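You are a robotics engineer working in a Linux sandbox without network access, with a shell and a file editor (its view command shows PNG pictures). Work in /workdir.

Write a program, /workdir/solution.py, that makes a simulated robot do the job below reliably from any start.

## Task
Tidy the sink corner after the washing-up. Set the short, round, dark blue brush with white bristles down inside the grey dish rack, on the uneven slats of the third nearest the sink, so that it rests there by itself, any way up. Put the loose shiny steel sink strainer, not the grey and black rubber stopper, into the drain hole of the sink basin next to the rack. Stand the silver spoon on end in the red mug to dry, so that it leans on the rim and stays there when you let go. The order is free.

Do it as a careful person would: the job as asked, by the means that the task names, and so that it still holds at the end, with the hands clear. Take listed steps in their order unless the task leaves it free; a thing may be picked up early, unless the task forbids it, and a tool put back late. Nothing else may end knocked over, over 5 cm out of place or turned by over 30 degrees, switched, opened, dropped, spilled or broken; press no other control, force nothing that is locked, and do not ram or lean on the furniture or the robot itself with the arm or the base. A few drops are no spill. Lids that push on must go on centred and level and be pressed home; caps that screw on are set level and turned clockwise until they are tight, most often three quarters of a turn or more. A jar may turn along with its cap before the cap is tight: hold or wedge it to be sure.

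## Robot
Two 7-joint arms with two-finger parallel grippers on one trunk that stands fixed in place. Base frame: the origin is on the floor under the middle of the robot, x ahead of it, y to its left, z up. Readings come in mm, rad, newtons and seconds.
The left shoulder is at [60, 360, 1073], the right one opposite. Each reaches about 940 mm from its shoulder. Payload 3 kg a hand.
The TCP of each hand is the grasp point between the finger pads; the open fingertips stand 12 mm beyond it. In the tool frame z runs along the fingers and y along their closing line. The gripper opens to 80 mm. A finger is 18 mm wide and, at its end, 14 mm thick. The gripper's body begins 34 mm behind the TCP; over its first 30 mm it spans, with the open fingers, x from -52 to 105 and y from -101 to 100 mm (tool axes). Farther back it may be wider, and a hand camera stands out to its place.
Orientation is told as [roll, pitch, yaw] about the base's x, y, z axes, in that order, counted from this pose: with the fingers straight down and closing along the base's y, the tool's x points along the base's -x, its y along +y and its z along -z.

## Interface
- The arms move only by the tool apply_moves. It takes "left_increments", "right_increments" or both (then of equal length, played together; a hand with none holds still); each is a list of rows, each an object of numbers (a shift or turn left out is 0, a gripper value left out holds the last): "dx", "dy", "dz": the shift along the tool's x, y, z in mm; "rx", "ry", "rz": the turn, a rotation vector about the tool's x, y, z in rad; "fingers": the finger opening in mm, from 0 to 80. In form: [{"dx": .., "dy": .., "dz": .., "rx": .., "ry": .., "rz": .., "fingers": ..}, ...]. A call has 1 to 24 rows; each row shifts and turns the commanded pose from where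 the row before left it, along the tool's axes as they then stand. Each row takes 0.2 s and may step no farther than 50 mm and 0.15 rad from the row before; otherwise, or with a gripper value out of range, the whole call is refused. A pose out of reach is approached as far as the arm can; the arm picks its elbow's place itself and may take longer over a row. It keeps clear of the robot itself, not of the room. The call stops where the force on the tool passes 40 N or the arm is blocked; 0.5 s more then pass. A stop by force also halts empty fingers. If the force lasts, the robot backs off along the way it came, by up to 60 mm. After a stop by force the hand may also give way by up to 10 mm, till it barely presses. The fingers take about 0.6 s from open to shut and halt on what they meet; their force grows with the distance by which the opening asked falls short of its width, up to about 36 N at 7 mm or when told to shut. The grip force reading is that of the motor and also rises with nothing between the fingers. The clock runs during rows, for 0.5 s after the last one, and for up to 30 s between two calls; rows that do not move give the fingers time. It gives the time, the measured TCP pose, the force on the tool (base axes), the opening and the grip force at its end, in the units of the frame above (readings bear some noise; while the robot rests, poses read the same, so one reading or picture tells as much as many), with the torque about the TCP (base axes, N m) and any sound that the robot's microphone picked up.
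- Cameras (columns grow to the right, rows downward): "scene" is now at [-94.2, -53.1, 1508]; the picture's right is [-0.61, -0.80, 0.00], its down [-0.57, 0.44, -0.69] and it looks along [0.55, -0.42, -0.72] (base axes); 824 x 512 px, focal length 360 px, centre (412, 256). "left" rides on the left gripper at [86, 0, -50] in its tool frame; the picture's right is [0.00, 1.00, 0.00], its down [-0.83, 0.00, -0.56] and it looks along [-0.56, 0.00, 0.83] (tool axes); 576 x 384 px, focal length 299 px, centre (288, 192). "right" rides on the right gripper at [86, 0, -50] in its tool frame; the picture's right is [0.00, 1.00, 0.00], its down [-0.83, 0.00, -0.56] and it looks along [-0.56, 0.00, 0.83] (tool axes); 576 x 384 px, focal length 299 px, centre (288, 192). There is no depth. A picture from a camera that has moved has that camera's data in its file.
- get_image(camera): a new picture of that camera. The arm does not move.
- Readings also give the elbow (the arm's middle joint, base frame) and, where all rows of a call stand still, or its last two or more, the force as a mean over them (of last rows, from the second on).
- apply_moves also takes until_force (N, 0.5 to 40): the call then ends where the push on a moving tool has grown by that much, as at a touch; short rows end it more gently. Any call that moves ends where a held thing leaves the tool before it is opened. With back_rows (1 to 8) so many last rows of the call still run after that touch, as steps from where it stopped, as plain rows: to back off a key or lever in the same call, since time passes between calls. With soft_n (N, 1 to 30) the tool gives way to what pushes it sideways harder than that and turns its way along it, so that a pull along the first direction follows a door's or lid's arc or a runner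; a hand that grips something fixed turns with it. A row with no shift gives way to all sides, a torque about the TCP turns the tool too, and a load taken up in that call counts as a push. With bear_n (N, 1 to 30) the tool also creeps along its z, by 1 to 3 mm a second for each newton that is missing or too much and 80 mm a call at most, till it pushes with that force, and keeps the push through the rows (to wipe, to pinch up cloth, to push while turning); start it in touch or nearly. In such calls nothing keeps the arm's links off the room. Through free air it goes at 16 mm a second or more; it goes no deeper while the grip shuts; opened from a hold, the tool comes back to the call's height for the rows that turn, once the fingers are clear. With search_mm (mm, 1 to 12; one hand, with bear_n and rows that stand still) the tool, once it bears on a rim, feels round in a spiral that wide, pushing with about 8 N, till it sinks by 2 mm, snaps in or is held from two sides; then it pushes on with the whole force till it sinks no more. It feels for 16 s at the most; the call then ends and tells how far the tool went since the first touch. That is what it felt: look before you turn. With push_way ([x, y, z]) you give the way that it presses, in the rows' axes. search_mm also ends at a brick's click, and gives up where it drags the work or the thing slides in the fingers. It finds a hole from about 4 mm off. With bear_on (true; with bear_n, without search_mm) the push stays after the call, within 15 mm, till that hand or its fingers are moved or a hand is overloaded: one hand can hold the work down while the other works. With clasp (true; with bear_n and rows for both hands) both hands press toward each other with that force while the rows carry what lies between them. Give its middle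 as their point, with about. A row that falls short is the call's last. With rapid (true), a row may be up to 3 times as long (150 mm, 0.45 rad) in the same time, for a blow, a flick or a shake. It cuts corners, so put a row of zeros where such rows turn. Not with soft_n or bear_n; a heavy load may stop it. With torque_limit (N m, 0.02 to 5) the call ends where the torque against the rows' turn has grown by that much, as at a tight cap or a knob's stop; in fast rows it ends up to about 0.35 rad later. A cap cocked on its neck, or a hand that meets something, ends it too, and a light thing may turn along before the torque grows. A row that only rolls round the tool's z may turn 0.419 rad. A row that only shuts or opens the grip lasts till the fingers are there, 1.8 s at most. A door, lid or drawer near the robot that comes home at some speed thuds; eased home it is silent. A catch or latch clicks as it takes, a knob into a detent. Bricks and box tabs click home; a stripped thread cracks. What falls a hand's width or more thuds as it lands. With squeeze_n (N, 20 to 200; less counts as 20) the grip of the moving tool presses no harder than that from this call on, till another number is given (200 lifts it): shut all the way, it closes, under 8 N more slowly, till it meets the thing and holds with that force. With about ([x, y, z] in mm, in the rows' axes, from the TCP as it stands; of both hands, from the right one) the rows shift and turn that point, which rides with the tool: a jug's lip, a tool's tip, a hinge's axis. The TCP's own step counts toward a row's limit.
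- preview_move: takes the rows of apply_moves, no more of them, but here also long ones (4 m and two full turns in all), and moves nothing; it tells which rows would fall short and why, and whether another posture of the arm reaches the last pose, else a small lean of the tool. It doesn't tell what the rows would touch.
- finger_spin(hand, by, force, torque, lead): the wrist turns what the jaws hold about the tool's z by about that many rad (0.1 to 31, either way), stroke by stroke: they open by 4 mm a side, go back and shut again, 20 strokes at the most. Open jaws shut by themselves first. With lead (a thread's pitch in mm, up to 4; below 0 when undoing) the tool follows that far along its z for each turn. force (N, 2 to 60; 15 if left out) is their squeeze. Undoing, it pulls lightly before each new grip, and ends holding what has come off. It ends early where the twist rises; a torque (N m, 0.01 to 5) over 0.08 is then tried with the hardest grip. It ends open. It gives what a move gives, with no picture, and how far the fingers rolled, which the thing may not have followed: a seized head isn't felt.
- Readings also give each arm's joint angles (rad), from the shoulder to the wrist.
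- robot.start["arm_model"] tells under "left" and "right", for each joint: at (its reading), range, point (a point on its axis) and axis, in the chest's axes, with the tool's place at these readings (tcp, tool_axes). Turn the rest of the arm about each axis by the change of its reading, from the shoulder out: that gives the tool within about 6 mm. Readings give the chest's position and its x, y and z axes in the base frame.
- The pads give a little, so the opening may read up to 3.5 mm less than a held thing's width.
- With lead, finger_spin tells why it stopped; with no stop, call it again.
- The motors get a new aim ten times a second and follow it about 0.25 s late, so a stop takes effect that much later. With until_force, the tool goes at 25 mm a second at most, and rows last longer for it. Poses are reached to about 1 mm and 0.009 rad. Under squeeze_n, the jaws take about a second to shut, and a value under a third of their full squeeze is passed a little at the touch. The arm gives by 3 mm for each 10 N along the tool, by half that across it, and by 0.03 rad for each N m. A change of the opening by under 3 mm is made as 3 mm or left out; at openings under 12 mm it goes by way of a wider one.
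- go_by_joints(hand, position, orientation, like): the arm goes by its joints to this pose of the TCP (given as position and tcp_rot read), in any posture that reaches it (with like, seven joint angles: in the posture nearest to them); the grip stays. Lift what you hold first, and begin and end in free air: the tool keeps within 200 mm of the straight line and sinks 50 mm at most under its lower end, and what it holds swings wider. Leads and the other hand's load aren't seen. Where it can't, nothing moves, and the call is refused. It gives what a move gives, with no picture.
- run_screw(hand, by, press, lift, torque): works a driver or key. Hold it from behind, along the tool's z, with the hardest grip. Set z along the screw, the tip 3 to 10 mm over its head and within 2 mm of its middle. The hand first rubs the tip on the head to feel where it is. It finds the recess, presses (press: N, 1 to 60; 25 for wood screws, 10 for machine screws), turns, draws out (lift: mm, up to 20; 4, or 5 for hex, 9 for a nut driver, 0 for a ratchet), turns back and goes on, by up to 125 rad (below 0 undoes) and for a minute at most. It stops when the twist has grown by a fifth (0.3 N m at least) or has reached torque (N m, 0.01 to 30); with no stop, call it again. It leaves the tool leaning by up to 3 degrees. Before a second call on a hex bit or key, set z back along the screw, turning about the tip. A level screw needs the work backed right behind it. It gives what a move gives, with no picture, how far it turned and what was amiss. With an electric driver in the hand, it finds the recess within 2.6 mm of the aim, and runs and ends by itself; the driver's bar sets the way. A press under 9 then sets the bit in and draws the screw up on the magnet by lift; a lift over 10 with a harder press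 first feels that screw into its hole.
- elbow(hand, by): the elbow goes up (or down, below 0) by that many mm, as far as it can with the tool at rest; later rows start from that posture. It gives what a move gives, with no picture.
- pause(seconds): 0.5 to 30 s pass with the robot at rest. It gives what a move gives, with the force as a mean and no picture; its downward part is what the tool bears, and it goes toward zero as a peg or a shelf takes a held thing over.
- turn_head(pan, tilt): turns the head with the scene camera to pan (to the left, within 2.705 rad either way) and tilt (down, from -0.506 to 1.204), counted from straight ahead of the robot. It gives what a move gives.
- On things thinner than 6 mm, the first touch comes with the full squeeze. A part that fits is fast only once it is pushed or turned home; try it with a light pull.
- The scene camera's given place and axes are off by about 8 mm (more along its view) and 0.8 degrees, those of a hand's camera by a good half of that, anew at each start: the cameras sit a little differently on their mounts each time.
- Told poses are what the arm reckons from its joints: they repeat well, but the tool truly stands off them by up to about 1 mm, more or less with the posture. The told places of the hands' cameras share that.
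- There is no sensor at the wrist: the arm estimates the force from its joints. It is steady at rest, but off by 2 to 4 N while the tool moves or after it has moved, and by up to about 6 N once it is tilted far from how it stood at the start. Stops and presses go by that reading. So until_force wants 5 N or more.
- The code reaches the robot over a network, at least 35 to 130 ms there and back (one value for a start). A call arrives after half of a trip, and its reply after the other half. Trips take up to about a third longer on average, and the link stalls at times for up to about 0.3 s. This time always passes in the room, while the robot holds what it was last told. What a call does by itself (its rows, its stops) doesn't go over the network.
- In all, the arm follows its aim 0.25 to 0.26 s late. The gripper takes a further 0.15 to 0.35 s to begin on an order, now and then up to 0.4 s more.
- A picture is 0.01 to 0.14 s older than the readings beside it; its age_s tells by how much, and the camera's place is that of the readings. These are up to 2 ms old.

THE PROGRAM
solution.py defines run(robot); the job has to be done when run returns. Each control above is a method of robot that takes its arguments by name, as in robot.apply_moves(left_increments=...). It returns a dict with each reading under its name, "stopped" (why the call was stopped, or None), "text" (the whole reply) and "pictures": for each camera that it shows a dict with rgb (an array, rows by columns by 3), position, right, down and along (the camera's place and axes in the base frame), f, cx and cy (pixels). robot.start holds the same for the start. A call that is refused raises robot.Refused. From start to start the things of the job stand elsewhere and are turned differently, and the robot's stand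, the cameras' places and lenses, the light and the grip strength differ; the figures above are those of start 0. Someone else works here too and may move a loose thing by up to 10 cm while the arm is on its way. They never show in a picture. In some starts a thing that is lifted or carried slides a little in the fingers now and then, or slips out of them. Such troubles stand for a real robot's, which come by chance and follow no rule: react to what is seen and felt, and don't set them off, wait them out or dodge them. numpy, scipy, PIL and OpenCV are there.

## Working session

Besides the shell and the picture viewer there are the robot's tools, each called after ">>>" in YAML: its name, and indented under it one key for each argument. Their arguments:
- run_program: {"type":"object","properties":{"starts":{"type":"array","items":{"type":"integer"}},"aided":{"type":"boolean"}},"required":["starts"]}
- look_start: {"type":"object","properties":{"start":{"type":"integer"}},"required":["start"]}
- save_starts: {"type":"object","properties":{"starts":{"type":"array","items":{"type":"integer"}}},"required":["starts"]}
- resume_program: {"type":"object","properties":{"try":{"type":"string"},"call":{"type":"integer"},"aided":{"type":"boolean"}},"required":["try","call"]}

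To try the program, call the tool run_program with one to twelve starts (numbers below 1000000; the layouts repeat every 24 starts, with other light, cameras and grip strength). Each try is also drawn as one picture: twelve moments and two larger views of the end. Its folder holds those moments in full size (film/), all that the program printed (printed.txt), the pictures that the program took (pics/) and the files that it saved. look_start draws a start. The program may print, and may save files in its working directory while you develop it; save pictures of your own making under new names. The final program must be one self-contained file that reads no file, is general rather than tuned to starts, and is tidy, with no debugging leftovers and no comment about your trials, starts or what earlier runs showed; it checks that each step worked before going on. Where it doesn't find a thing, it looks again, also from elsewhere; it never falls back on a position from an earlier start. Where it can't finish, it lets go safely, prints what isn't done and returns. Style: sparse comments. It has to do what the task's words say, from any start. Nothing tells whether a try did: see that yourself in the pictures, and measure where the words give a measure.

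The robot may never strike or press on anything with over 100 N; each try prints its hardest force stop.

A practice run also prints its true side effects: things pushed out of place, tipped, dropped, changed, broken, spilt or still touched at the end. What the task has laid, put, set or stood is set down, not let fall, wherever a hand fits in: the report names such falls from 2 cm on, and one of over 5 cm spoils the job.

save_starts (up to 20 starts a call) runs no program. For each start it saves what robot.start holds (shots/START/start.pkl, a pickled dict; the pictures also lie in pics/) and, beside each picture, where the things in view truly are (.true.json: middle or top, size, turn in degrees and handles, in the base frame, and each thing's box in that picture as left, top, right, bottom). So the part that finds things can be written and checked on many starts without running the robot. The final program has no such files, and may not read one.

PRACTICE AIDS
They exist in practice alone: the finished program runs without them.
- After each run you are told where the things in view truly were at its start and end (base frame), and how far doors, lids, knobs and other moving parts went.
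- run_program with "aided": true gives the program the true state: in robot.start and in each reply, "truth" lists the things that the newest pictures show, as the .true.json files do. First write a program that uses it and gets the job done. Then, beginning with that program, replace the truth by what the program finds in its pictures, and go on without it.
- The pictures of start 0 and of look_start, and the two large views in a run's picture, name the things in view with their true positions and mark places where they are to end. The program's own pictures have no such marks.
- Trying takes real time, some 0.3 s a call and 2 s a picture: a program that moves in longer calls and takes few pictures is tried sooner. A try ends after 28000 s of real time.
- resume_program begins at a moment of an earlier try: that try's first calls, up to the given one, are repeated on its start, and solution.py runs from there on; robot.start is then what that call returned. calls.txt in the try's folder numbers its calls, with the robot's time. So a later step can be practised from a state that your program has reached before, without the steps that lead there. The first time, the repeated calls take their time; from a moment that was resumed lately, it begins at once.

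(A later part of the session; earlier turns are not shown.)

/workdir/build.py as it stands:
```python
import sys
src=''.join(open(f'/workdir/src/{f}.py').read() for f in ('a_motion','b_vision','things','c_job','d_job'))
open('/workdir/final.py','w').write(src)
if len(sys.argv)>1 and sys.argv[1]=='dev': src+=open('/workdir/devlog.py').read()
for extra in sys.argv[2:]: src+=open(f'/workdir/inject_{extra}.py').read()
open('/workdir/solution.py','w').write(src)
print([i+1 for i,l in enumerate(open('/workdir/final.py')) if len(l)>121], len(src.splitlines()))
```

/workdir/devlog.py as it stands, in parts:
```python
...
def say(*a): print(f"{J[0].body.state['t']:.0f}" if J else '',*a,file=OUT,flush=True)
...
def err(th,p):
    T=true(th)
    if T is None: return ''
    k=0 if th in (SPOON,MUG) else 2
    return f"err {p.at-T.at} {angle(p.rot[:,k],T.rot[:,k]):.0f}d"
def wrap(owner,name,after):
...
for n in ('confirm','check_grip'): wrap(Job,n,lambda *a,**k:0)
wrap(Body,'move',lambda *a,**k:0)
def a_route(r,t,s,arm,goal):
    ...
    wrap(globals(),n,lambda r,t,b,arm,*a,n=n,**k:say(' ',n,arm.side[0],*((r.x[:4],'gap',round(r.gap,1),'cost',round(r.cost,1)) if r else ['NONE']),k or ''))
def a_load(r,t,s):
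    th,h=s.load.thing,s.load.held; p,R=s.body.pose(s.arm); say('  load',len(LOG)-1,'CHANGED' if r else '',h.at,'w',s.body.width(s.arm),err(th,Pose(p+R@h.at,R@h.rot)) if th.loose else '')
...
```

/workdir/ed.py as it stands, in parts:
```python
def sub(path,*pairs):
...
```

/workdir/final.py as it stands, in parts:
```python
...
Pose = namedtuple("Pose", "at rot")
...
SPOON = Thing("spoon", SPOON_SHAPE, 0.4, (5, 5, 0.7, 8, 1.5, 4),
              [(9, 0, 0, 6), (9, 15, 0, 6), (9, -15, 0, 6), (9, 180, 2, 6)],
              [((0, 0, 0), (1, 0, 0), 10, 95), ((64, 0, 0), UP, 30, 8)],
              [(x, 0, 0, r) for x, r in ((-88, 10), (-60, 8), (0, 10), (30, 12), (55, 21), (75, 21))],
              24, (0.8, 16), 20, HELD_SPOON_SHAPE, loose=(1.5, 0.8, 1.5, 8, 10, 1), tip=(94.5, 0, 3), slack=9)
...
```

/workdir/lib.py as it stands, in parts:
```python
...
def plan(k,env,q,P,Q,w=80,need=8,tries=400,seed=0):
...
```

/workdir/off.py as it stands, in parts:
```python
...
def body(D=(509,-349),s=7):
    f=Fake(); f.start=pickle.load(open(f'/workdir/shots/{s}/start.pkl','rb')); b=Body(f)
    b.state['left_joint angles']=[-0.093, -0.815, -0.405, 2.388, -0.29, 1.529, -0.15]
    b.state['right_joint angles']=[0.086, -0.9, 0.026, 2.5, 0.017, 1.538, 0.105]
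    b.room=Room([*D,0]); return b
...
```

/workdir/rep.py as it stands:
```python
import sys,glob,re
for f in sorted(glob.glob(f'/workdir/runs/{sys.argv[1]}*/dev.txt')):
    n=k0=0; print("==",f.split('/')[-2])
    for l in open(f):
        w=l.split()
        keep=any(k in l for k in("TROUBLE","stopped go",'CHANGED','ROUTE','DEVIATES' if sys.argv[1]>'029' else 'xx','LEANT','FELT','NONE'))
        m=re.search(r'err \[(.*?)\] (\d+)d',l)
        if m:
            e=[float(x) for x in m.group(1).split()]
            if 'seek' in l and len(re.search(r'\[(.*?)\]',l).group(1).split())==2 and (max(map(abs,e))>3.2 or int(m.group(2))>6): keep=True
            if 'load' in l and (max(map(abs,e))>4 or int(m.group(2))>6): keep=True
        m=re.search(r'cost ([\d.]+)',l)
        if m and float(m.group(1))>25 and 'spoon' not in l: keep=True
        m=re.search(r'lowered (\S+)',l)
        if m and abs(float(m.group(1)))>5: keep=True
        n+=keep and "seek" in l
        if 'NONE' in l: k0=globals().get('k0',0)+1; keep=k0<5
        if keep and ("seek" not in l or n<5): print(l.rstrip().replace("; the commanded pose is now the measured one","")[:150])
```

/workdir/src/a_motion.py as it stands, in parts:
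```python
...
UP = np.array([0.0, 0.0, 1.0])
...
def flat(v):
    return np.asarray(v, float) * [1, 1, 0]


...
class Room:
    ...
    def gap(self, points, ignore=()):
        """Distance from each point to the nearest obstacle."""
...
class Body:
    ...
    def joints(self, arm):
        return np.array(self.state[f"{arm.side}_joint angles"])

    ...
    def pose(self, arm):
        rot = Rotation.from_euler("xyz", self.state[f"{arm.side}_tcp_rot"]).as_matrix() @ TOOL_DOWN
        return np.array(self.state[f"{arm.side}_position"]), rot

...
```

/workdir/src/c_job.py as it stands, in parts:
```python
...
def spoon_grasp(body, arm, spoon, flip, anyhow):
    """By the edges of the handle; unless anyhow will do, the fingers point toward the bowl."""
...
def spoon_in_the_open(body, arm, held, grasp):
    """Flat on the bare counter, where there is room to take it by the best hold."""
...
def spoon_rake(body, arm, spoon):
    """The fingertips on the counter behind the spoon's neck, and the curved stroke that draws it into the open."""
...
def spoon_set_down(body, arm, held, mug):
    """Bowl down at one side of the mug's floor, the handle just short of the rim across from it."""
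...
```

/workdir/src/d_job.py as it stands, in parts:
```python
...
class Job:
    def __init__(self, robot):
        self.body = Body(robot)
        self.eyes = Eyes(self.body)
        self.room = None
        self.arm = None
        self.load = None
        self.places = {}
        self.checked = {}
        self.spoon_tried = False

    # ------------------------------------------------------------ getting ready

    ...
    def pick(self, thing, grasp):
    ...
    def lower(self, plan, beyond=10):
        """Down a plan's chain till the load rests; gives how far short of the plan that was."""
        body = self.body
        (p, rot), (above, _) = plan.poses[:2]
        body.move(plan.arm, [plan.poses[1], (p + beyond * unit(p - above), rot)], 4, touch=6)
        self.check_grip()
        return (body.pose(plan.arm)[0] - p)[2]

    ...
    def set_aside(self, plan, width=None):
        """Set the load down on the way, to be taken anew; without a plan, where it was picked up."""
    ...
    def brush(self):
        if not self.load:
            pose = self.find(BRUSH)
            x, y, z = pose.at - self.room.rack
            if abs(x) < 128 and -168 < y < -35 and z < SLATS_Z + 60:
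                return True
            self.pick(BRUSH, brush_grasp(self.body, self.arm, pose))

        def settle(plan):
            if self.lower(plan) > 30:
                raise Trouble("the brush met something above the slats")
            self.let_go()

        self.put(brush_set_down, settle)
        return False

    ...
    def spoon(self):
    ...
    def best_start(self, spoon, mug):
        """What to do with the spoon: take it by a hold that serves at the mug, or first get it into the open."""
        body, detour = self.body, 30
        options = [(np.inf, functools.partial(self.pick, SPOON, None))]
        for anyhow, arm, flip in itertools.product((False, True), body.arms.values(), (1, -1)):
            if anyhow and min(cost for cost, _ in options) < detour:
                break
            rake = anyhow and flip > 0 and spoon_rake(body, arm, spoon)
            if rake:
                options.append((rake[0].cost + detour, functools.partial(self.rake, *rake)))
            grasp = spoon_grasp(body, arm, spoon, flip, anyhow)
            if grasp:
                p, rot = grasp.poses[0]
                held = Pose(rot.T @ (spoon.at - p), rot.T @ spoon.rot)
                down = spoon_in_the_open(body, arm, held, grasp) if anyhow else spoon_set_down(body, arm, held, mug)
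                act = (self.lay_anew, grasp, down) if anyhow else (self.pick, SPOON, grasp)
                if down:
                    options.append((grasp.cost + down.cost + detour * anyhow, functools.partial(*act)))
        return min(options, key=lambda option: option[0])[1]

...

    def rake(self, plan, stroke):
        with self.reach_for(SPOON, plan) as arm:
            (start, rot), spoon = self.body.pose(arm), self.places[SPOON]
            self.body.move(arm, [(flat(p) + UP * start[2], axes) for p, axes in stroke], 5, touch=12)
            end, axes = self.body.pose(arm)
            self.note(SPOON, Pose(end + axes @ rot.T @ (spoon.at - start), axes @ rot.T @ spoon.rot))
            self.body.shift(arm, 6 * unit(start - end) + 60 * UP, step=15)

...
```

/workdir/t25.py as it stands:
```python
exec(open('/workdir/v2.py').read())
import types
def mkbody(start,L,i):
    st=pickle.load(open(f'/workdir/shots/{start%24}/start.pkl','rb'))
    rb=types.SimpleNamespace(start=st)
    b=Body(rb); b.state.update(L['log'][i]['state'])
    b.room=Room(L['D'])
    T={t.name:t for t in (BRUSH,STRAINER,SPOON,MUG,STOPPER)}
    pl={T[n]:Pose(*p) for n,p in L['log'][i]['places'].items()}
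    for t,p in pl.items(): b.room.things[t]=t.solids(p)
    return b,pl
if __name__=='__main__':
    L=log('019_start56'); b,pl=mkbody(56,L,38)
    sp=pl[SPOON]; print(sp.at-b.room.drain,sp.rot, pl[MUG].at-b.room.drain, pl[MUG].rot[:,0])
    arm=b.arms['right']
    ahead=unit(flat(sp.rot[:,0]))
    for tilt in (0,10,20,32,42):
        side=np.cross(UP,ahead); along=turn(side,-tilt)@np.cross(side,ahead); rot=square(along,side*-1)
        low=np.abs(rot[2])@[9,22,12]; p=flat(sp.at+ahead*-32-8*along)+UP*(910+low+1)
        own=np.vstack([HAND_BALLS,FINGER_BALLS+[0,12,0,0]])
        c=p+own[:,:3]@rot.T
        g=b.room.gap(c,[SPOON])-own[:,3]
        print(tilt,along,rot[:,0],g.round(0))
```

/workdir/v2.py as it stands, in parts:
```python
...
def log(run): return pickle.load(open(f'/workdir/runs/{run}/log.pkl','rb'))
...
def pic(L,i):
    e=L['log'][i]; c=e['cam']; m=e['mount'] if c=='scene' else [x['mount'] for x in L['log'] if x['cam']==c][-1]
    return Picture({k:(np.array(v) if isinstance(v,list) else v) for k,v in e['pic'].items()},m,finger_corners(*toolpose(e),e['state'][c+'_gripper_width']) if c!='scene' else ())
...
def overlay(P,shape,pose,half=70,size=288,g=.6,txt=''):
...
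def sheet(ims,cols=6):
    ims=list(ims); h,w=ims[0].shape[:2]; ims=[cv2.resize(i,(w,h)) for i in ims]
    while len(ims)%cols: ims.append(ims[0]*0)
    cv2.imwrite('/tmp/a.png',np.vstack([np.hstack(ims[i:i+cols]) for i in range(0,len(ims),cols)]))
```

```bash
cd /workdir && cat > /tmp/e1.py <<'E'
from ed import sub
sub('src/d_job.py',
('        self.spoon_tried = False\n','        self.spoon_tried = False\n        self.detour = 20\n'),
(('        body, detour = self.body, 30\n','    def rake(self'),'''        body, cramped = self.body, sum(crowding(self.room, Pose(spoon.at[None], spoon.rot[None])))[0]
        options = [(np.inf, functools.partial(self.pick, SPOON, None))]
        for anyhow, arm, flip in itertools.product((False, True), body.arms.values(), (1, -1)):
            if anyhow and min(cost for cost, _ in options) < self.detour:
                break
            rake = anyhow and flip > 0 and spoon_rake(body, arm, spoon)
            if rake and rake[0].cost < cramped:
                options.append((rake[0].cost + self.detour, functools.partial(self.rake, *rake)))
            grasp = spoon_grasp(body, arm, spoon, flip, anyhow)
            if grasp:
                p, rot = grasp.poses[0]
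                held = Pose(rot.T @ (spoon.at - p), rot.T @ spoon.rot)
                down = spoon_in_the_open(body, arm, held, grasp) if anyhow else spoon_set_down(body, arm, held, mug)
                act = (self.lay_anew, grasp, down) if anyhow else (self.pick, SPOON, grasp)
                if down:
                    options.append((grasp.cost + down.cost + anyhow * (self.detour + 5), functools.partial(*act)))
        return min(options, key=lambda option: option[0])[1]

    def lay_anew(self, grasp, place):
        self.pick(SPOON, grasp)
        self.set_aside(place)

'''),
('''            if not self.load:
                return False

        def settle(plan):
            if self.lower(plan, 3)''','''            if not self.load:
                self.detour += 15
                return False

        def settle(plan):
            if self.lower(plan, 3)'''))
sub('devlog.py',
("def a_load(","""wrap(globals(),'spoon_rake',lambda r,t,b,arm,*a:say('  spoon_rake',arm.side[0],*((r[0].x,'gap',round(r[0].gap,1),'cost',round(r[0].cost,1)) if r else ['NONE'])))
wrap(Job,'rake',lambda r,t,s,plan,stroke:say('  RAKED',plan.arm.side,plan.x,s.places[SPOON].at-s.room.drain,err(SPOON,s.places[SPOON])))
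def a_load("""),
("wrap(Body,'move',lambda *a,**k:0)","""def a_move(r,t,s,arm,poses,step=30,touch=None):
    if not len(poses): return
    p,R=s.pose(arm); a=np.degrees(Rotation.from_matrix(R.T@poses[-1][1]).magnitude()); d=p-poses[-1][0]
    if (not r and (np.linalg.norm(d)>3 or a>2)) or (r and (np.linalg.norm(d[:2])>6 or a>3)): say('  STRAYS',r,d,round(a,1),np.round(s.joints(arm),2).tolist())
wrap(Body,'move',a_move)"""))
sub('rep.py',("'FELT',","'FELT','STRAYS','RAKED',"))
E
PYTHONPATH=/workdir python /tmp/e1.py
cat > inject_rake.py <<'E'
Job.brush=lambda s:True; Job.strainer=lambda s:True
_best=Job.best_start; PUSH=[3]; GOAL=[]
def best(s,spoon,mug):
    global crowding
    if not GOAL: GOAL.append(-63-np.random.default_rng(int(spoon.at[0]*10)).uniform(28,55)); say('GOAL',GOAL)
    def off(sp):
        return np.abs(sp.at[:,0]-s.room.drain[0]-GOAL[0])+45*np.abs(sp.rot[:,0,0])
    if PUSH[0] and off(Pose(spoon.at[None],spoon.rot[None]))[0]>14:
        PUSH[0]-=1; s.detour=5
        cr=crowding; ch=s.body.choose
        def fake(room,sp):
            line=sp.at[:,None]+flat(sp.rot[:,None,:,0])*np.linspace(-92,92,7)[:,None]
            return np.maximum(22-room.gap(line+45*UP,[SPOON]).min(1),0)**2/4,off(sp)/3
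        crowding=fake
        s.body.choose=lambda arm,b,*a,**k:ch(arm,[b[0],b[1],(-45,10),b[3]],*a,**k)
        o=[r for r in (spoon_rake(s.body,arm,spoon) for arm in [s.body.arms['right']]) if r]
        crowding=cr; del s.body.choose
        if o:
            say('PUSH'); return functools.partial(s.rake,*min(o,key=lambda r:r[0].cost))
    PUSH[0]=0
    return _best(s,spoon,mug)
Job.best_start=best
E
python build.py dev rake
```

```text
[] 1847
```

>>> run_program:
  starts: [116,112,115,113,123,100]
  aided: true

```text
start 116: the program ran to its end; ended at 508 s after 264 calls; force stops 0; side effects: none; picture: runs/036_start116/film.png
truly, at the start (base frame, mm): palm brush middle [767.0, -301.0, 958.0], turned -6.0 degrees; dish rack top [619.0, 14.0, 941.0], turned -90.0 degrees; basket strainer middle [771.0, -395.0, 951.0], turned -89.0 degrees; basket drain hole top [509.0, -349.0, 728.0], turned -90.0 degrees; spoon middle [305.0, 212.0, 919.0], turned 82.0 degrees; pull-down spray head middle [586.0, -369.0, 1147.0], slid to -0.0 (shut 0.0, open 75.0); tap spout middle [691.0, -471.0, 1252.0], turned to -45.1 degrees (shut -45.0, open 48.0); dish rack middle [639.0, 115.0, 979.0], turned -90.0 degrees; rack cutlery cup middle [812.0, -8.0, 969.0], turned -90.0 degrees; brush soap button middle [772.0, -254.0, 957.0], slid to -0.0 (shut 0.0, open 6.0); mug middle [291.0, -49.0, 957.0], turned 76.0 degrees; disposer stopper middle [742.0, -176.0, 930.0], turned -90.0 degrees
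truly, at the end (base frame, mm): palm brush middle [767.0, -301.0, 958.0], turned -6.0 degrees; dish rack top [619.0, 14.0, 941.0], turned -90.0 degrees; basket strainer middle [771.0, -395.0, 951.0], turned -89.0 degrees; basket drain hole top [509.0, -349.0, 728.0], turned -90.0 degrees; spoon middle [405.0, 227.0, 919.0], turned 122.0 degrees; tea towel middle [431.0, 425.0, 913.0], its own corners [[305.0, 515.0, 911.0], [303.0, 509.0, 913.0], [313.0, 510.0, 914.0], [314.0, 513.0, 916.0]], 26% lying open; pull-down spray head middle [586.0, -369.0, 1147.0], slid to -0.0 (shut 0.0, open 75.0); tap spout middle [691.0, -471.0, 1252.0], turned to -45.1 degrees (shut -45.0, open 48.0)
truly, parts that move: pull-down spray head slides from 0 (shut) to 75 (open) mm: -0 at the start, -0 to -0 on the way, -0 at the end; tap spout turns from -45 (shut) to 48 (open) degrees: -45.1 at the start, -45.1 to -45.1 on the way, -45.1 at the end; brush soap button slides from 0 (shut) to 6 (open) mm: -0 at the start, -0 to -0 on the way, -0 at the end; tap lever turns from 0 (shut) to 42 (open) degrees: -0 at the start, -0 to -0 on the way, -0 at the end; tap heat knob turns from 0 (shut) to 90 (open) degrees: -0 at the start, -0 to -0 on the way, -0 at the end; spray button slides from 0 (shut) to 2 (open) mm: -0 at the start, -0 to -0 on the way, -0 at the end; pan cupboard door turns from 0 (shut) to 108 (open) degrees: 0 at the start, 0 to 0 on the way, 0 at the end
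spoon: no way to take hold of the spoon
spoon: no way to take hold of the spoon
spoon: no way to take hold of the spoon
spoon: no way to take hold of the spoon
spoon: no way to take hold of the spoon
spoon: no way to take hold of the spoon
spoon: no way to take hold of the spoon
spoon: no way to take hold of the spoon
spoon: no way to take hold of the spoon
Not done: the spoon is not in the mug.

start 112: the program ran to its end; ended at 267 s after 159 calls; force stops 0; side effects: none; picture: runs/036_start112/film.png
truly, at the start (base frame, mm): palm brush middle [767.0, -301.0, 958.0], turned -6.0 degrees; dish rack top [619.0, 14.0, 941.0], turned -90.0 degrees; basket strainer middle [771.0, -395.0, 951.0], turned -89.0 degrees; basket drain hole top [509.0, -349.0, 728.0], turned -90.0 degrees; spoon middle [345.0, 154.0, 919.0], turned 71.0 degrees; pull-down spray head middle [586.0, -369.0, 1147.0], slid to -0.0 (shut 0.0, open 75.0); spray button middle [590.0, -385.0, 1134.0], slid to -0.0 (shut 0.0, open 2.0); tap spout middle [691.0, -471.0, 1252.0], turned to -45.1 degrees (shut -45.0, open 48.0); dish rack middle [639.0, 115.0, 979.0], turned -90.0 degrees; tap lever middle [699.0, -621.0, 990.0], turned to -0.0 degrees (shut 0.0, open 42.0); rack cutlery cup middle [812.0, -8.0, 969.0], turned -90.0 degrees; mug middle [299.0, -26.0, 957.0], turned 130.0 degrees; tap heat knob middle [752.0, -616.0, 991.0], turned to -0.0 degrees (shut 0.0, open 90.0); brush soap button middle [772.0, -254.0, 957.0], slid to -0.0 (shut 0.0, open 6.0); ribbed drip mat middle [731.0, -552.0, 923.0], turned -90.0 degrees; disposer stopper middle [742.0, -176.0, 930.0], turned -90.0 degrees
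truly, at the end (base frame, mm): palm brush middle [767.0, -301.0, 958.0], turned -6.0 degrees; dish rack top [619.0, 14.0, 941.0], turned -90.0 degrees; basket strainer middle [771.0, -395.0, 951.0], turned -89.0 degrees; basket drain hole top [509.0, -349.0, 728.0], turned -90.0 degrees; spoon middle [336.0, -50.0, 992.0], turned 160.0 degrees; tea towel middle [431.0, 425.0, 913.0], its own corners [[305.0, 515.0, 911.0], [303.0, 509.0, 913.0], [313.0, 510.0, 914.0], [314.0, 513.0, 916.0]], 26% lying open; pull-down spray head middle [586.0, -369.0, 1147.0], slid to -0.0 (shut 0.0, open 75.0); tap spout middle [691.0, -471.0, 1252.0], turned to -45.1 degrees (shut -45.0, open 48.0)
truly, parts that move: pull-down spray head slides from 0 (shut) to 75 (open) mm: -0 at the start, -0 to -0 on the way, -0 at the end; spray button slides from 0 (shut) to 2 (open) mm: -0 at the start, -0 to -0 on the way, -0 at the end; tap spout turns from -45 (shut) to 48 (open) degrees: -45.1 at the start, -45.1 to -45.1 on the way, -45.1 at the end; tap lever turns from 0 (shut) to 42 (open) degrees: -0 at the start, -0 to -0 on the way, -0 at the end; tap heat knob turns from 0 (shut) to 90 (open) degrees: -0 at the start, -0 to -0 on the way, -0 at the end; brush soap button slides from 0 (shut) to 6 (open) mm: -0 at the start, -0 to -0 on the way, -0 at the end; pan cupboard door turns from 0 (shut) to 108 (open) degrees: 0 at the start, 0 to 0 on the way, 0 at the end
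Done.

start 115: the program ran to its end; ended at 444 s after 277 calls; force stops 1, the hardest at 40 N; side effects: none; picture: runs/036_start115/film.png
truly, at the start (base frame, mm): palm brush middle [767.0, -502.0, 958.0], turned -6.0 degrees; dish rack top [619.0, -186.0, 941.0], turned -90.0 degrees; basket strainer middle [771.0, -595.0, 951.0], turned -89.0 degrees; basket drain hole top [508.0, -549.0, 728.0], turned -90.0 degrees; spoon middle [313.0, -4.0, 919.0], turned 72.0 degrees; pull-down spray head middle [586.0, -569.0, 1147.0], slid to -0.0 (shut 0.0, open 75.0); mug middle [315.0, -207.0, 957.0], turned -172.0 degrees; dish rack middle [639.0, -86.0, 979.0], turned -90.0 degrees; brush soap button middle [772.0, -454.0, 957.0], slid to -0.0 (shut 0.0, open 6.0); disposer stopper middle [742.0, -376.0, 930.0], turned -90.0 degrees; tea towel middle [431.0, 225.0, 913.0], its own corners [[305.0, 315.0, 911.0], [303.0, 309.0, 913.0], [313.0, 310.0, 914.0], [314.0, 313.0, 916.0]], 26% lying open
truly, at the end (base frame, mm): palm brush middle [767.0, -502.0, 958.0], turned -6.0 degrees; dish rack top [619.0, -186.0, 941.0], turned -90.0 degrees; basket strainer middle [771.0, -595.0, 951.0], turned -89.0 degrees; basket drain hole top [508.0, -549.0, 728.0], turned -90.0 degrees; spoon middle [351.0, -224.0, 992.0], turned 133.0 degrees; pull-down spray head middle [586.0, -569.0, 1147.0], slid to -0.0 (shut 0.0, open 75.0); tap spout middle [691.0, -671.0, 1252.0], turned to -45.1 degrees (shut -45.0, open 48.0)
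truly, parts that move: pull-down spray head slides from 0 (shut) to 75 (open) mm: -0 at the start, -0 to -0 on the way, -0 at the end; brush soap button slides from 0 (shut) to 6 (open) mm: -0 at the start, -0 to -0 on the way, -0 at the end; tap spout turns from -45 (shut) to 48 (open) degrees: -45.1 at the start, -45.1 to -45.1 on the way, -45.1 at the end; tap lever turns from 0 (shut) to 42 (open) degrees: -0 at the start, -0 to -0 on the way, -0 at the end; tap heat knob turns from 0 (shut) to 90 (open) degrees: -0 at the start, -0 to -0 on the way, -0 at the end; spray button slides from 0 (shut) to 2 (open) mm: -0 at the start, -0 to -0 on the way, -0 at the end; pan cupboard door turns from 0 (shut) to 108 (open) degrees: 0 at the start, 0 to 0 on the way, 0 at the end
spoon: the spoon has slipped out of the fingers
spoon: the spoon has slipped out of the fingers
Done.

start 113: the program ran to its end; ended at 354 s after 220 calls; force stops 1, the hardest at 40 N; side effects: none; picture: runs/036_start113/film.png
truly, at the start (base frame, mm): palm brush middle [867.0, -302.0, 958.0], turned -6.0 degrees; dish rack top [719.0, 14.0, 941.0], turned -90.0 degrees; basket strainer middle [871.0, -395.0, 951.0], turned -89.0 degrees; basket drain hole top [609.0, -349.0, 728.0], turned -90.0 degrees; spoon middle [452.0, 177.0, 919.0], turned -110.0 degrees; pull-down spray head middle [686.0, -369.0, 1147.0], slid to -0.0 (shut 0.0, open 75.0); spray button middle [690.0, -385.0, 1134.0], slid to -0.0 (shut 0.0, open 2.0); tap spout middle [791.0, -471.0, 1252.0], turned to -45.1 degrees (shut -45.0, open 48.0); mug middle [397.0, -17.0, 957.0], turned 93.0 degrees; dish rack middle [739.0, 114.0, 979.0], turned -90.0 degrees; tea towel middle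 [531.0, 425.0, 913.0], its own corners [[405.0, 515.0, 911.0], [403.0, 509.0, 913.0], [413.0, 510.0, 914.0], [414.0, 513.0, 916.0]], 26% lying open; brush soap button middle [872.0, -254.0, 957.0], slid to -0.0 (shut 0.0, open 6.0)
truly, at the end (base frame, mm): palm brush middle [867.0, -302.0, 958.0], turned -6.0 degrees; dish rack top [719.0, 14.0, 941.0], turned -90.0 degrees; basket strainer middle [871.0, -395.0, 951.0], turned -89.0 degrees; basket drain hole top [609.0, -349.0, 728.0], turned -90.0 degrees; spoon middle [434.0, -32.0, 1004.0], turned -164.0 degrees; tea towel middle [531.0, 425.0, 913.0], its own corners [[405.0, 515.0, 911.0], [403.0, 509.0, 913.0], [413.0, 510.0, 914.0], [414.0, 513.0, 916.0]], 26% lying open
truly, parts that move: pull-down spray head slides from 0 (shut) to 75 (open) mm: -0 at the start, -0 to -0 on the way, -0 at the end; spray button slides from 0 (shut) to 2 (open) mm: -0 at the start, -0 to -0 on the way, -0 at the end; tap spout turns from -45 (shut) to 48 (open) degrees: -45.1 at the start, -45.1 to -45.1 on the way, -45.1 at the end; brush soap button slides from 0 (shut) to 6 (open) mm: -0 at the start, -0 to -0 on the way, -0 at the end; tap lever turns from 0 (shut) to 42 (open) degrees: -0 at the start, -0 to -0 on the way, -0 at the end; tap heat knob turns from 0 (shut) to 90 (open) degrees: -0 at the start, -0 to -0 on the way, -0 at the end; pan cupboard door turns from 0 (shut) to 108 (open) degrees: 0 at the start, 0 to 0 on the way, 0 at the end
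spoon: the spoon is not where it was
Done.

start 123: the program ran to its end; ended at 589 s after 353 calls; force stops 0; side effects: none; picture: runs/036_start123/film.png
truly, at the start (base frame, mm): palm brush middle [767.0, -551.0, 958.0], turned -6.0 degrees; dish rack top [619.0, -236.0, 941.0], turned -90.0 degrees; basket strainer middle [771.0, -645.0, 951.0], turned -89.0 degrees; basket drain hole top [509.0, -599.0, 728.0], turned -90.0 degrees; spoon middle [337.0, -28.0, 919.0], turned -174.0 degrees; pull-down spray head middle [586.0, -619.0, 1147.0], slid to -0.0 (shut 0.0, open 75.0); tap spout middle [691.0, -721.0, 1252.0], turned to -45.1 degrees (shut -45.0, open 48.0); dish rack middle [639.0, -135.0, 979.0], turned -90.0 degrees; tea towel middle [431.0, 175.0, 913.0], its own corners [[305.0, 265.0, 911.0], [303.0, 259.0, 913.0], [313.0, 260.0, 914.0], [314.0, 263.0, 916.0]], 26% lying open; mug middle [249.0, -244.0, 957.0], turned 84.0 degrees; brush soap button middle [772.0, -504.0, 957.0], slid to -0.0 (shut 0.0, open 6.0); disposer stopper middle [742.0, -426.0, 930.0], turned -90.0 degrees; rack cutlery cup middle [812.0, -258.0, 969.0], turned -90.0 degrees
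truly, at the end (base frame, mm): palm brush middle [767.0, -551.0, 958.0], turned -6.0 degrees; dish rack top [619.0, -236.0, 941.0], turned -90.0 degrees; basket strainer middle [771.0, -645.0, 951.0], turned -89.0 degrees; basket drain hole top [509.0, -599.0, 728.0], turned -90.0 degrees; spoon middle [371.0, -219.0, 919.0], turned 111.0 degrees; pull-down spray head middle [586.0, -619.0, 1147.0], slid to -0.0 (shut 0.0, open 75.0); mug middle [249.0, -244.0, 957.0], turned 84.0 degrees
truly, parts that move: pull-down spray head slides from 0 (shut) to 75 (open) mm: -0 at the start, -0 to -0 on the way, -0 at the end; tap spout turns from -45 (shut) to 48 (open) degrees: -45.1 at the start, -45.1 to -45.1 on the way, -45.1 at the end; brush soap button slides from 0 (shut) to 6 (open) mm: -0 at the start, -0 to -0 on the way, -0 at the end; tap lever turns from 0 (shut) to 42 (open) degrees: -0 at the start, -0 to -0 on the way, -0 at the end; tap heat knob turns from 0 (shut) to 90 (open) degrees: -0 at the start, -0 to -0 on the way, -0 at the end; pan cupboard door turns from 0 (shut) to 108 (open) degrees: 0 at the start, 0 to 0 on the way, 0 at the end
spoon: the spoon has slipped out of the fingers
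spoon: the spoon has twisted between the fingers
spoon: stopped (right hand): the held thing left the tool; the commanded pose is now the measured one
spoon: the spoon has slipped out of the fingers
Not done: the spoon is not in the mug.

start 100: the program ran to its end; ended at 421 s after 263 calls; force stops 1, the hardest at 40 N; side effects: none; picture: runs/036_start100/film.png
truly, at the start (base frame, mm): palm brush middle [917.0, -251.0, 958.0], turned -6.0 degrees; dish rack top [769.0, 64.0, 941.0], turned -90.0 degrees; basket strainer middle [921.0, -345.0, 951.0], turned -89.0 degrees; basket drain hole top [659.0, -299.0, 728.0], turned -90.0 degrees; spoon middle [484.0, 241.0, 919.0], turned 117.0 degrees; mug middle [413.0, 7.0, 957.0], turned -68.0 degrees; pull-down spray head middle [736.0, -319.0, 1147.0], slid to -0.0 (shut 0.0, open 75.0); spray button middle [740.0, -335.0, 1134.0], slid to -0.0 (shut 0.0, open 2.0); dish rack middle [789.0, 165.0, 979.0], turned -90.0 degrees; tap spout middle [841.0, -421.0, 1252.0], turned to -45.1 degrees (shut -45.0, open 48.0)
truly, at the end (base frame, mm): palm brush middle [917.0, -251.0, 958.0], turned -6.0 degrees; dish rack top [769.0, 64.0, 941.0], turned -90.0 degrees; basket strainer middle [921.0, -345.0, 951.0], turned -89.0 degrees; basket drain hole top [659.0, -299.0, 728.0], turned -90.0 degrees; spoon middle [558.0, 282.0, 919.0], turned 120.0 degrees; tea towel middle [581.0, 475.0, 913.0], its own corners [[455.0, 565.0, 911.0], [453.0, 559.0, 913.0], [463.0, 560.0, 914.0], [464.0, 563.0, 916.0]], 26% lying open
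truly, parts that move: pull-down spray head slides from 0 (shut) to 75 (open) mm: -0 at the start, -0 to -0 on the way, -0 at the end; spray button slides from 0 (shut) to 2 (open) mm: -0 at the start, -0 to -0 on the way, -0 at the end; tap spout turns from -45 (shut) to 48 (open) degrees: -45.1 at the start, -45.1 to -45.1 on the way, -45.1 at the end; brush soap button slides from 0 (shut) to 6 (open) mm: -0 at the start, -0 to -0 on the way, -0 at the end; tap lever turns from 0 (shut) to 42 (open) degrees: -0 at the start, -0 to -0 on the way, -0 at the end; tap heat knob turns from 0 (shut) to 90 (open) degrees: -0 at the start, -0 to -0 on the way, -0 at the end; pan cupboard door turns from 0 (shut) to 108 (open) degrees: 0 at the start, 0 to 0 on the way, 0 at the end
spoon: no way to take hold of the spoon
spoon: the spoon was not found
spoon: no way to take hold of the spoon
spoon: no way to take hold of the spoon
Not done: the spoon is not in the mug.
```

```bash
cd /workdir && for s in 116 100 115 113; do echo == $s; grep -v "seek mug\|head \|NONE\|spoon_grasp\|in_the_open\|^.. seek [sb]t\|brush\|KITCH\|kitchen\|DRAIN\|RACK\|mount\|confirm [0-9]" runs/036_start$s/dev.txt | awk '/GOAL/{f=1} f' | sed 's/; the commanded.*//' | cut -c1-150 | head -42; done
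```

```text
== 116
90 GOAL [-103.00018422137073]
90   spoon_rake r [-100.7    0.1   -8.7    0.5] gap 7.7 cost 2.7
90 PUSH
115   RAKED right [-100.7    0.1   -8.7    0.5] [-102.   553.8  917.9] err [  1.9 -20.9  -1.1] 32d
126 seek spoon [22, 23] [-104.  576.  919.] tilt 15.0 0.5 err [ 0.3  1.7 -0.3] 1d 1.9s
174 seek spoon [27, 28] [-102.  575.  919.] tilt 170.0 0.38 err [2.3 0.6 0.2] 6d 2.1s
183 seek spoon [27, 28, 29, 30] [-104.  575.  918.] tilt 15.0 0.46 err [-0.2  0.6 -0.6] 1d 3.5s
202   spoon_rake l [ -4.7  -0.4 -14.6   0.7] gap 1.3 cost 224.1
231 seek spoon [34, 35] [-104.  575.  918.] tilt 15.0 0.45 err [-0.4  0.8 -0.5] 1d 2.1s
268 seek spoon [39, 40] [-104.  575.  918.] tilt 15.0 0.46 err [-0.3  0.8 -1.2] 1d 1.2s
304 seek spoon [44, 45] [-104.  575.  919.] tilt 13.0 0.41 err [-0.1  0.1 -0.2] 2d 1.3s
312 seek spoon [44, 45, 46, 47] [-104.  576.  918.] tilt 15.0 0.48 err [-0.5  0.9 -1. ] 1d 2.1s
351 seek spoon [51, 52] [-101.  575.  919.] tilt 169.0 0.41 err [ 2.5  0.7 -0.1] 5d 1.2s
358 seek spoon [51, 52, 53, 54] [-104.  575.  918.] tilt 15.0 0.44 err [-0.2  0.8 -0.7] 1d 2.0s
395 seek spoon [58, 59] [-104.  576.  919.] tilt 15.0 0.47 err [-0.2  1.1 -0.2] 2d 1.4s
432 seek spoon [63, 64] [-104.  576.  918.] tilt 15.0 0.44 err [-0.5  1.2 -1.2] 1d 1.3s
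442 seek spoon [63, 64, 65, 66] [-104.  576.  919.] tilt 14.0 0.43 err [-0.1  1.1 -0.1] 1d 2.2s
483 seek spoon [70, 71] [-104.  576.  918.] tilt 13.0 0.43 err [-0.3  1.  -1. ] 1d 1.4s
490 seek spoon [70, 71, 72, 73] [-104.  576.  918.] tilt 13.0 0.48 err [-0.5  1.  -1. ] 1d 2.3s
508 end
== 100
75 GOAL [-98.80934402603029]
75   spoon_rake r [-78.1  -0.7 -15.    0.8] gap 11.1 cost 2.6
75 PUSH
92   STRAYS False [-0.   0.2  3.8] 0.2 [1.11, 0.59, -0.14, 1.68, -0.09, 0.64, 0.6]
94   STRAYS True [-69.1 -24.2   0.4] 25.0 [1.12, 0.61, -0.15, 1.65, -0.09, 0.67, 0.63]
96   RAKED right [-78.1  -0.7 -15.    0.8] [-167.8  542.9  919.8] err [3.5 1.7 0.8] 3d
104 seek spoon [19, 20] [-172.  542.  919.] tilt 16.0 0.71 err [-0.6  0.5  0.5] 1d 2.2s
119   spoon_rake r [-76.   -0.7 -13.8   0.2] gap 9.6 cost 2.4
119 PUSH
144   RAKED right [-76.   -0.7 -13.8   0.2] [-99.3 560.6 918.3] err [  1.  -20.7  -0.7] 29d
155 seek spoon [26, 27] [-100.  580.  919.] tilt 15.0 0.46 err [ 0.6 -1.   0.4] 0d 2.1s
215 seek spoon [34, 35] [-101.  582.  919.] tilt 15.0 0.38 err [-0.4  0.4 -0.1] 0d 1.9s
223 seek spoon [34, 35, 36, 37] [-99. 582. 918.] tilt 2.0 0.27 err [ 1.5  0.6 -1.1] 4d 3.4s
230 seek spoon [38, 39] [-198.  784.  919.] tilt 58.0 0.41 err [-98.1 202.4   0.3] 35d 3.8s
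237 seek spoon [40, 41] [-162.  702.  917.] tilt 21.0 0.24 err [-61.7 121.1  -1.9] 177d 1.6s
244 seek spoon [40, 41, 42, 43] [-127.  703.  918.] tilt 4.0 0.26 err [-26.3 121.9  -1. ] 145d 3.1s
250 seek spoon [44, 45] [-40. 473. 951.] tilt 34.0 0.37 err [  60.1 -108.    32.5] 142d 4.0s
261 seek spoon [46, 47] [ 14. 367. 949.] tilt 164.0 0.35 err [ 114.2 -214.7   30.3] 67d 1.2s
268 seek spoon [46, 47, 48, 49] [ 52. 317. 948.] tilt 22.0 0.3 err [ 151.8 -263.9   29. ] 55d 1.8s
273 seek spoon [50, 51] [ 50. 594. 948.] tilt 20.0 0.33 err [150.7  13.   28.9] 53d 1.6s
280 seek spoon [52, 53] [ 43. 511. 951.] tilt 28.0 0.27 err [143.8 -70.   31.5] 53d 0.6s
288 seek spoon [52, 53, 54, 55] [ 44. 506. 950.] tilt 170.0 0.22 err [144.3 -75.3  30.6] 50d 1.0s
292 seek spoon [56, 57] [ 10. 419. 949.] tilt 174.0 0.26 err [ 110.5 -162.6   29.9] 106d 1.9s
300 seek spoon [58, 59] [-290.   45.  919.] tilt 24.0 0.33 err [-189.5 -536.6    0.3] 37d 1.7s
311 seek spoon [60, 61] [-290.  134.  919.] tilt 158.0 0.33 err [-189.2 -447.    -0.1] 31d 0.8s
316 seek spoon [60, 61, 62, 63] [-223.   24.  923.] tilt 173.0 0.19 err [-122.8 -556.8    3.9] 155d 1.2s
324 seek spoon [64, 65] [-141.  181.  765.] tilt 163.0 0.25 err [ -41.1 -399.8 -153.5] 31d 2.1s
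338 seek spoon [66, 67] [ 59. -32. 766.] tilt 177.0 0.24 err [ 159.  -613.3 -152.9] 70d 1.8s
354 seek spoon [68, 69] [-101.  582.  918.] tilt 15.0 0.37 err [-0.6  1.2 -0.6] 1d 1.2s
363 seek spoon [68, 69, 70, 71] [-101.  582.  919.] tilt 14.0 0.33 err [-0.5  0.9 -0.1] 1d 2.2s
372 seek spoon [70, 71, 72, 73] [-101.  582.  919.] tilt 14.0 0.32 err [-0.7  0.7 -0.5] 1d 1.9s
379 seek spoon [72, 73, 74, 75] [-101.  582.  918.] tilt 15.0 0.38 err [-0.7  0.8 -0.5] 1d 2.1s
410 seek spoon [79, 80] [-101.  582.  919.] tilt 14.0 0.45 err [-0.4  0.6  0.1] 1d 1.1s
421 end
== 115
82 GOAL [-110.94739922008272]
82   spoon_rake r [-86.    0.4  -2.3   0.4] gap 9.0 cost 2.0
82 PUSH
103   RAKED right [-86.    0.4  -2.3   0.4] [-111.1  532.1  917.9] err [ 1.  -8.2 -1.1] 15d
113 seek spoon [19, 20] [-112.  541.  918.] tilt 17.0 0.57 err [-0.4  1.  -0.8] 1d 2.2s
127   spoon_rake r [-1.5  0.1 -2.8  0.1] gap 11.2 cost 5.5
127 PUSH
146   RAKED right [-1.5  0.1 -2.8  0.1] [-111.   541.5  917.9] err [ 1.1  1.3 -1.1] 1d
155 seek spoon [26, 27] [-112.  541.  919.] tilt 16.0 0.58 err [-0.2  1.1  0.2] 1d 2.2s
169   spoon_rake r [-1.5 -1.  -0.7  0.1] gap 9.5 cost 5.1
169 PUSH
184   RAKED right [-1.5 -1.  -0.7  0.1] [-111.1  541.4  918.9] err [ 1.   1.1 -0.1] 1d
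194 seek spoon [33, 34] [-112.  542.  919.] tilt 9.0 0.46 err [-0.2  1.8 -0.3] 1d 2.1s
205   spoon_rake r [64.7  1.  43.4 -0.1] gap 9.4 cost 5.2
205   spoon_rake l [72.9  0.8 29.8  0.1] gap 7.8 cost 3.4
265   RAKED left [72.9  0.8 29.8  0.1] [-184.4  541.7  919.1] err [-6.3  1.5  0.1] 1d
274 seek spoon [43, 44] [-172.  544.  919.] tilt 170.0 0.45 err [6.5 3.9 0.2] 3d 1.3s
291   spoon_set_down r [-73.5   1.1  21.9] gap 18.0 cost 0.9 
291   spoon_set_down r [-85.2  -0.9  22. ] gap 18.0 cost 1.0 
291   spoon_set_down l [152.6   4.1  22. ] gap 12.0 cost 1.3 
291   spoon_set_down l [61.  -2.5 22. ] gap 12.0 cost 1.7 
313 stopped apply_moves stopped in row 3 (right hand): the held thing left the tool
313 TROUBLE move stopped in row 3 (right hand): the held thing left the tool
315 TROUBLE check_grip the spoon has slipped out of the fingers w 24.1
320 seek spoon [50, 51] [-181.  532.  919.] tilt 1.0 0.54 err [-0.6  1.3 -0.1] 3d 1.3s
330   spoon_set_down r [-96.5   0.3  22. ] gap 23.1 cost 0.6 
330   spoon_set_down r [113.9   1.   22. ] gap 22.1 cost 0.8 
330   spoon_set_down l [10.5 -1.6 22. ] gap 24.2 cost 1.2 
330   spoon_set_down l [-28.    0.2  22. ] gap 24.0 cost 1.2 
352 stopped apply_moves stopped in row 1 (left hand): the held thing left the tool
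352 TROUBLE move stopped in row 1 (left hand): the held thing left the tool
355 TROUBLE check_grip the spoon has slipped out of the fingers w 24.1
360 seek spoon [57, 58] [-181.  531.  919.] tilt 1.0 0.52 err [-0.   2.  -0.1] 3d 1.3s
381   spoon_set_down r [-101.4    0.3   22. ] gap 22.4 cost 0.6 
381   spoon_set_down r [112.3   0.8  22. ] gap 22.0 cost 0.8 
381   spoon_set_down l [13.8 -1.8 22. ] gap 23.4 cost 1.2 
381   spoon_set_down l [-26.6  -0.4  22. ] gap 23.6 cost 1.2 
402   load 64  [27.3 -0.  25.9] w 9.6 err [ 1.1  1.8 -0.5] 1d
402   spoon_set_down l [-44.3   0.9  22. ] gap 23.6 cost 0.6 
410   load 65 CHANGED [21.7  0.3 29.5] w 9.0 err [ 0.6  0.8 -1.5] 2d
410   spoon_set_down l [-49.4  -0.3  21.7] gap 22.8 cost 0.1 
413   load 67  [21.7  0.3 29.5] w 9.0 err [ 0.4  0.5 -2.2] 2d
== 113
71 GOAL [-113.2031679557053]
71   spoon_rake r [45.4 -0.8  0.4 -0.9] gap 8.7 cost 1.6
71 PUSH
93   RAKED right [45.4 -0.8  0.4 -0.9] [-113.6  516.9  917.2] err [-1.7  7.4 -1.8] 22d
102 seek spoon [19, 20] [-110.  509.  918.] tilt 13.0 0.53 err [ 2.1 -0.7 -1. ] 5d 2.2s
117   spoon_rake r [  0.    0.3 -16.5  -0.4] gap 12.1 cost 12.9
117 PUSH
131 TROUBLE confirm the spoon is not where it was w 23.7
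140 seek spoon [26, 27] [-112.  509.  918.] tilt 15.0 0.6 err [-0.3 -0.9 -1.1] 1d 2.2s
156   spoon_rake r [ 0.  -0.8  0.9 -0.5] gap 10.5 cost 35.4
156 PUSH
178   RAKED right [ 0.  -0.8  0.9 -0.5] [-113.3  507.9  917.8] err [-1.4 -1.6 -1.2] 0d
187 seek spoon [33, 34] [-109.  511.  919.] tilt 12.0 0.55 err [ 2.7  1.9 -0.3] 4d 2.0s
200   spoon_rake r [-69.    0.7  30.8  -0.6] gap 6.6 cost 4.1
200   spoon_rake l [-73.4   0.6  42.8   1. ] gap 7.7 cost 5.1
243   RAKED right [-69.    0.7  30.8  -0.6] [-179.2  516.2  918.8] err [-7.3  0.7 -0.2] 1d
253 seek spoon [40, 41] [-167.  515.  919.] tilt 2.0 0.41 err [ 4.6 -0.4 -0. ] 1d 2.0s
261 seek spoon [40, 41, 42, 43] [-172.  515.  919.] tilt 15.0 0.55 err [ 0.1 -0.3 -0.3] 1d 2.6s
273   spoon_set_down r [-67.8   1.1  22. ] gap 19.7 cost 0.8 
273   spoon_set_down r [102.2  -0.3  22. ] gap 20.2 cost 1.0 
273   spoon_set_down l [22.5 -1.7 21.9] gap 20.5 cost 1.0 
273   spoon_set_down l [-16.9  -1.1  22. ] gap 21.0 cost 1.0 
310   load 52  [27.7  0.  26.1] w 9.1 err [-0.8 -0.2  1. ] 4d
310   spoon_set_down l [-20.1  -0.3  22. ] gap 23.0 cost 0.8 
317   load 53 CHANGED [32.5  0.1 20.6] w 9.1 err [-6.2  4.2  2.7] 11d
317   spoon_set_down l [-2.1  3.4 21.9] gap 20.3 cost 0.3 
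326   load 55  [32.5  0.1 20.6] w 9.1 err [-7.   2.6  0.5] 12d
328   load 57  [32.5  0.1 20.6] w 9.1 err [-5.7  2.6  0. ] 9d
334   lowered 4.1 w 9.1
348 seek spoon [59, 60] [-174.  316. 1004.] tilt 69.0 0.53 err [0.4 0.7 0.1] 1d 1.2s
354 end
```

```bash
cd /workdir && for s in 123; do echo == $s; grep -v "seek mug\|head \|NONE\|^.. seek [sb]t\|brush\|KITCH\|kitchen\|DRAIN\|RACK\|mount\|confirm [0-9]" runs/036_start$s/dev.txt | awk '/GOAL/{f=1} f' | sed 's/; the commanded.*//' | cut -c1-130 | head -120; done
python - <<'E'
exec(open('t25.py').read().split("if __name__")[0])
ims=[]
for r,ii in (('036_start100',(26,27,34,35,36,37)),('036_start116',(22,23,27,28,44,45))):
    L=log(r); t=L['log'][ii[0]]['known']['spoon']; C=np.array(t['centre'])
    for i in ii: ims.append(overlay(pic(L,i),None,Pose(C,np.eye(3)),130,250,txt=f'{r[-3:]} {i}'))
sheet(ims)
E
```

```text
== 123
72 GOAL [-108.15399165947278]
72   spoon_rake r [-20.4   1.    1.6   0.7] gap 11.1 cost 38.9
72 PUSH
94   RAKED right [-20.4   1.    1.6   0.7] [-178.3  590.2  918.5] err [-2.6  4.2 -0.5] 0d
101 seek spoon [19, 20] [-176.  585.  918.] tilt 15.0 0.58 err [-0.  -0.8 -0.6] 1d 2.2s
116   spoon_rake r [63.2 -1.  -1.2  1. ] gap 9.0 cost 29.0
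116 PUSH
142   RAKED right [63.2 -1.  -1.2  1. ] [-142.7  533.5  919.2] err [11.1 19.6  0.2] 47d
149 seek spoon [26, 27] [-155.  514.  919.] tilt 16.0 0.59 err [-1.3  0.2  0. ] 1d 2.2s
163   spoon_grasp r [-21.3   2.5   0.2] gap 7.1 cost 15.0 
163   spoon_set_down r [-112.2  -11.4   16.2] gap 9.8 cost 5.5 
163   spoon_grasp l [-21.4   2.4   0.1] gap 7.1 cost 15.3 
163   spoon_set_down l [-97.  -16.8  16.4] gap 9.6 cost 6.0 
163   spoon_grasp r [-14.2 -23.9   2. ] gap 8.0 cost 10.5 
163   spoon_in_the_open r [-201.6  554.1  -78. ] gap 12.4 cost 2.6 
163   spoon_grasp r [-16.3   5.2  -0.1] gap 8.0 cost 1.3 
163   spoon_in_the_open r [-195.9  511.6   79.8] gap 11.4 cost 2.3 
163   spoon_grasp l [-18.1 -25.7  -0.4] gap 8.0 cost 10.6 
163   spoon_in_the_open l [-196.5  517.9   79.3] gap 12.4 cost 2.6 
163   spoon_grasp l [-18.5   3.6  -0.1] gap 8.0 cost 1.6 
163   spoon_in_the_open l [-206.   557.6  -73.8] gap 11.3 cost 2.9 
202   load 33  [16.1  0.   6.9] w 7.5 err [-1.2 -1.1 -0.2] 4d
202   ROUTE [-9.  21.8] -9.0 2.1s
214   lowered 0.1 w 7.5
223 seek spoon [34, 35] [-194.  509.  919.] tilt 166.0 0.45 err [ 1.2 -2.9  0.4] 4d 2.5s
237   spoon_grasp r [-31.9  30.5   2.7] gap 8.1 cost 10.1 
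237   spoon_set_down r [-34.5  -0.5  22. ] gap 17.1 cost 0.9 
237   spoon_grasp r [-31.9  31.7   0.1] gap 12.4 cost 0.8 
237   spoon_set_down r [-38.7  -2.8  21.9] gap 17.5 cost 1.0 
237   spoon_grasp l [-32.   30.1  -0.6] gap 8.1 cost 9.6 
237   spoon_set_down l [57.8 -2.1 19. ] gap 11.9 cost 2.3 
237   spoon_grasp l [-32.2  32.5  -0.5] gap 12.5 cost 1.6 
237   spoon_set_down l [44.9 -6.9 20. ] gap 11.8 cost 2.0 
260 stopped apply_moves stopped in row 1 (right hand): the held thing left the tool
260 TROUBLE move stopped in row 1 (right hand): the held thing left the tool
263 TROUBLE check_grip the spoon has slipped out of the fingers w 24.1
270 seek spoon [41, 42] [-212.  521.  919.] tilt 16.0 0.63 err [-0.6 -0.1 -0.4] 1d 1.5s
282   spoon_grasp r [-32.   30.    0.1] gap 8.0 cost 9.2 
282   spoon_set_down r [-59.4 -37.9  22. ] gap 21.3 cost 2.4 
282   spoon_grasp r [-32.   31.8  -0. ] gap 12.4 cost 0.9 
282   spoon_set_down r [68.4 27.9 22. ] gap 19.6 cost 2.3 
282   spoon_grasp l [-32.   30.1  -0.2] gap 8.0 cost 9.4 
282   spoon_set_down l [  11.8 -167.8   22. ] gap 14.2 cost 3.5 
282   spoon_grasp l [-32.1  31.7  -0.1] gap 12.4 cost 1.3 
282   spoon_set_down l [ -3.5 -26.3  21.3] gap 11.5 cost 2.0 
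304   load 48  [27.5 -0.  26.2] w 9.0 err [-1.2  0.8  0.3] 2d
304   spoon_set_down r [-18.9 165.9  22. ] gap 12.3 cost 2.9 
304   ROUTE [14.3 45.3] 14.0 0.9s
314   load 49 CHANGED [29.1  0.2 24.6] w 9.0 err [ 0.8 -2.7 -0.9] 5d
314   spoon_set_down r [-29.3 167.8  21.6] gap 16.1 cost 1.9 
318   load 51  [29.1  0.2 24.6] w 9.0 err [-0.3 -2.5 -1.6] 5d
320   load 53 CHANGED [28.2 -1.1 26.6] w 9.0 err [-0.7  0.  -1.3] 2d
322   spoon_set_down r [70.9 24.  22. ] gap 19.3 cost 1.8 
330   load 55 CHANGED [30.6  2.  14.3] w 2.3 err [  0.7 -13.9  10.4] 19d
343   lowered 10.6 w 1.7
353 seek spoon [57, 58] [-196.  511.  918.] tilt 15.0 0.62 err [ 0.1 -0.6 -0.5] 1d 1.1s
362   spoon_grasp r [-31.9  30.1  -0.2] gap 8.0 cost 9.2 
362   spoon_set_down r [-62.5 -36.2  22. ] gap 20.8 cost 2.4 
362   spoon_grasp r [-31.9  31.8   0. ] gap 10.0 cost 0.8 
362   spoon_set_down r [68.6 28.9 22. ] gap 19.2 cost 2.2 
362   spoon_grasp l [-32.1  30.1  -0.2] gap 8.0 cost 9.4 
362   spoon_set_down l [  1.1 -17.3  21.9] gap 11.9 cost 1.7 
362   spoon_grasp l [-32.   31.9  -0.1] gap 9.8 cost 1.4 
362   spoon_set_down l [-58.9 -37.4  22. ] gap 11.8 cost 3.2 
383   load 64  [27.5  0.  26.5] w 9.0 err [-1.2  0.1 -0.2] 3d
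383   spoon_set_down r [-52.3 -28.9  22. ] gap 20.6 cost 2.0 
383   ROUTE [11.2 42.8] 11.0 0.9s
389 DEVIATES [0.14, -0.55, 0.47, 2.6, -0.27, 1.22, 1.53] [0.05, 0.09, 0.01, -0.05, 0.01, -0.08, -0.26]
389 stopped go_by_joints stopped (right hand): the held thing left the tool
391 TROUBLE check_grip the spoon has slipped out of the fingers w 24.1
398 seek spoon [65, 66] [-125.  387.  919.] tilt 16.0 0.58 err [-0.1  0.2  0.4] 1d 1.2s
409   spoon_rake l [ 4.1  0.2 32.7 -1. ] gap 4.6 cost 147.0
450   RAKED left [ 4.1  0.2 32.7 -1. ] [-128.9  385.8  919.5] err [-4.2 -1.1  0.5] 1d
450   ROUTE [ 13.7 168.2] 14.0 0.3s
465 seek spoon [75, 76] [-125.  387.  920.] tilt 10.0 0.42 err [0.2 0.3 0.7] 0d 1.5s
471 seek spoon [75, 76, 77, 78] [-125.  387.  919.] tilt 17.0 0.5 err [0.  0.  0.2] 1d 2.8s
482   spoon_rake l [21.6  0.9 30.7 -0.8] gap 1.5 cost 124.5
518   RAKED left [21.6  0.9 30.7 -0.8] [-145.6  377.9  919.6] err [-6.9 -2.1  0.6] 2d
533 seek spoon [84, 85] [-139.  380.  920.] tilt 17.0 0.52 err [0.  0.5 0.5] 1d 1.7s
542   spoon_rake r [ 4.   0.7 -2.7  0.4] gap 0.0 cost 136.9
542   spoon_rake l [ 6.4  0.2 29.  -0.1] gap 4.3 cost 113.8
581   RAKED left [ 6.4  0.2 29.  -0.1] [-143.6  377.8  919.3] err [-4.9 -2.1  0.3] 2d
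588 end
```

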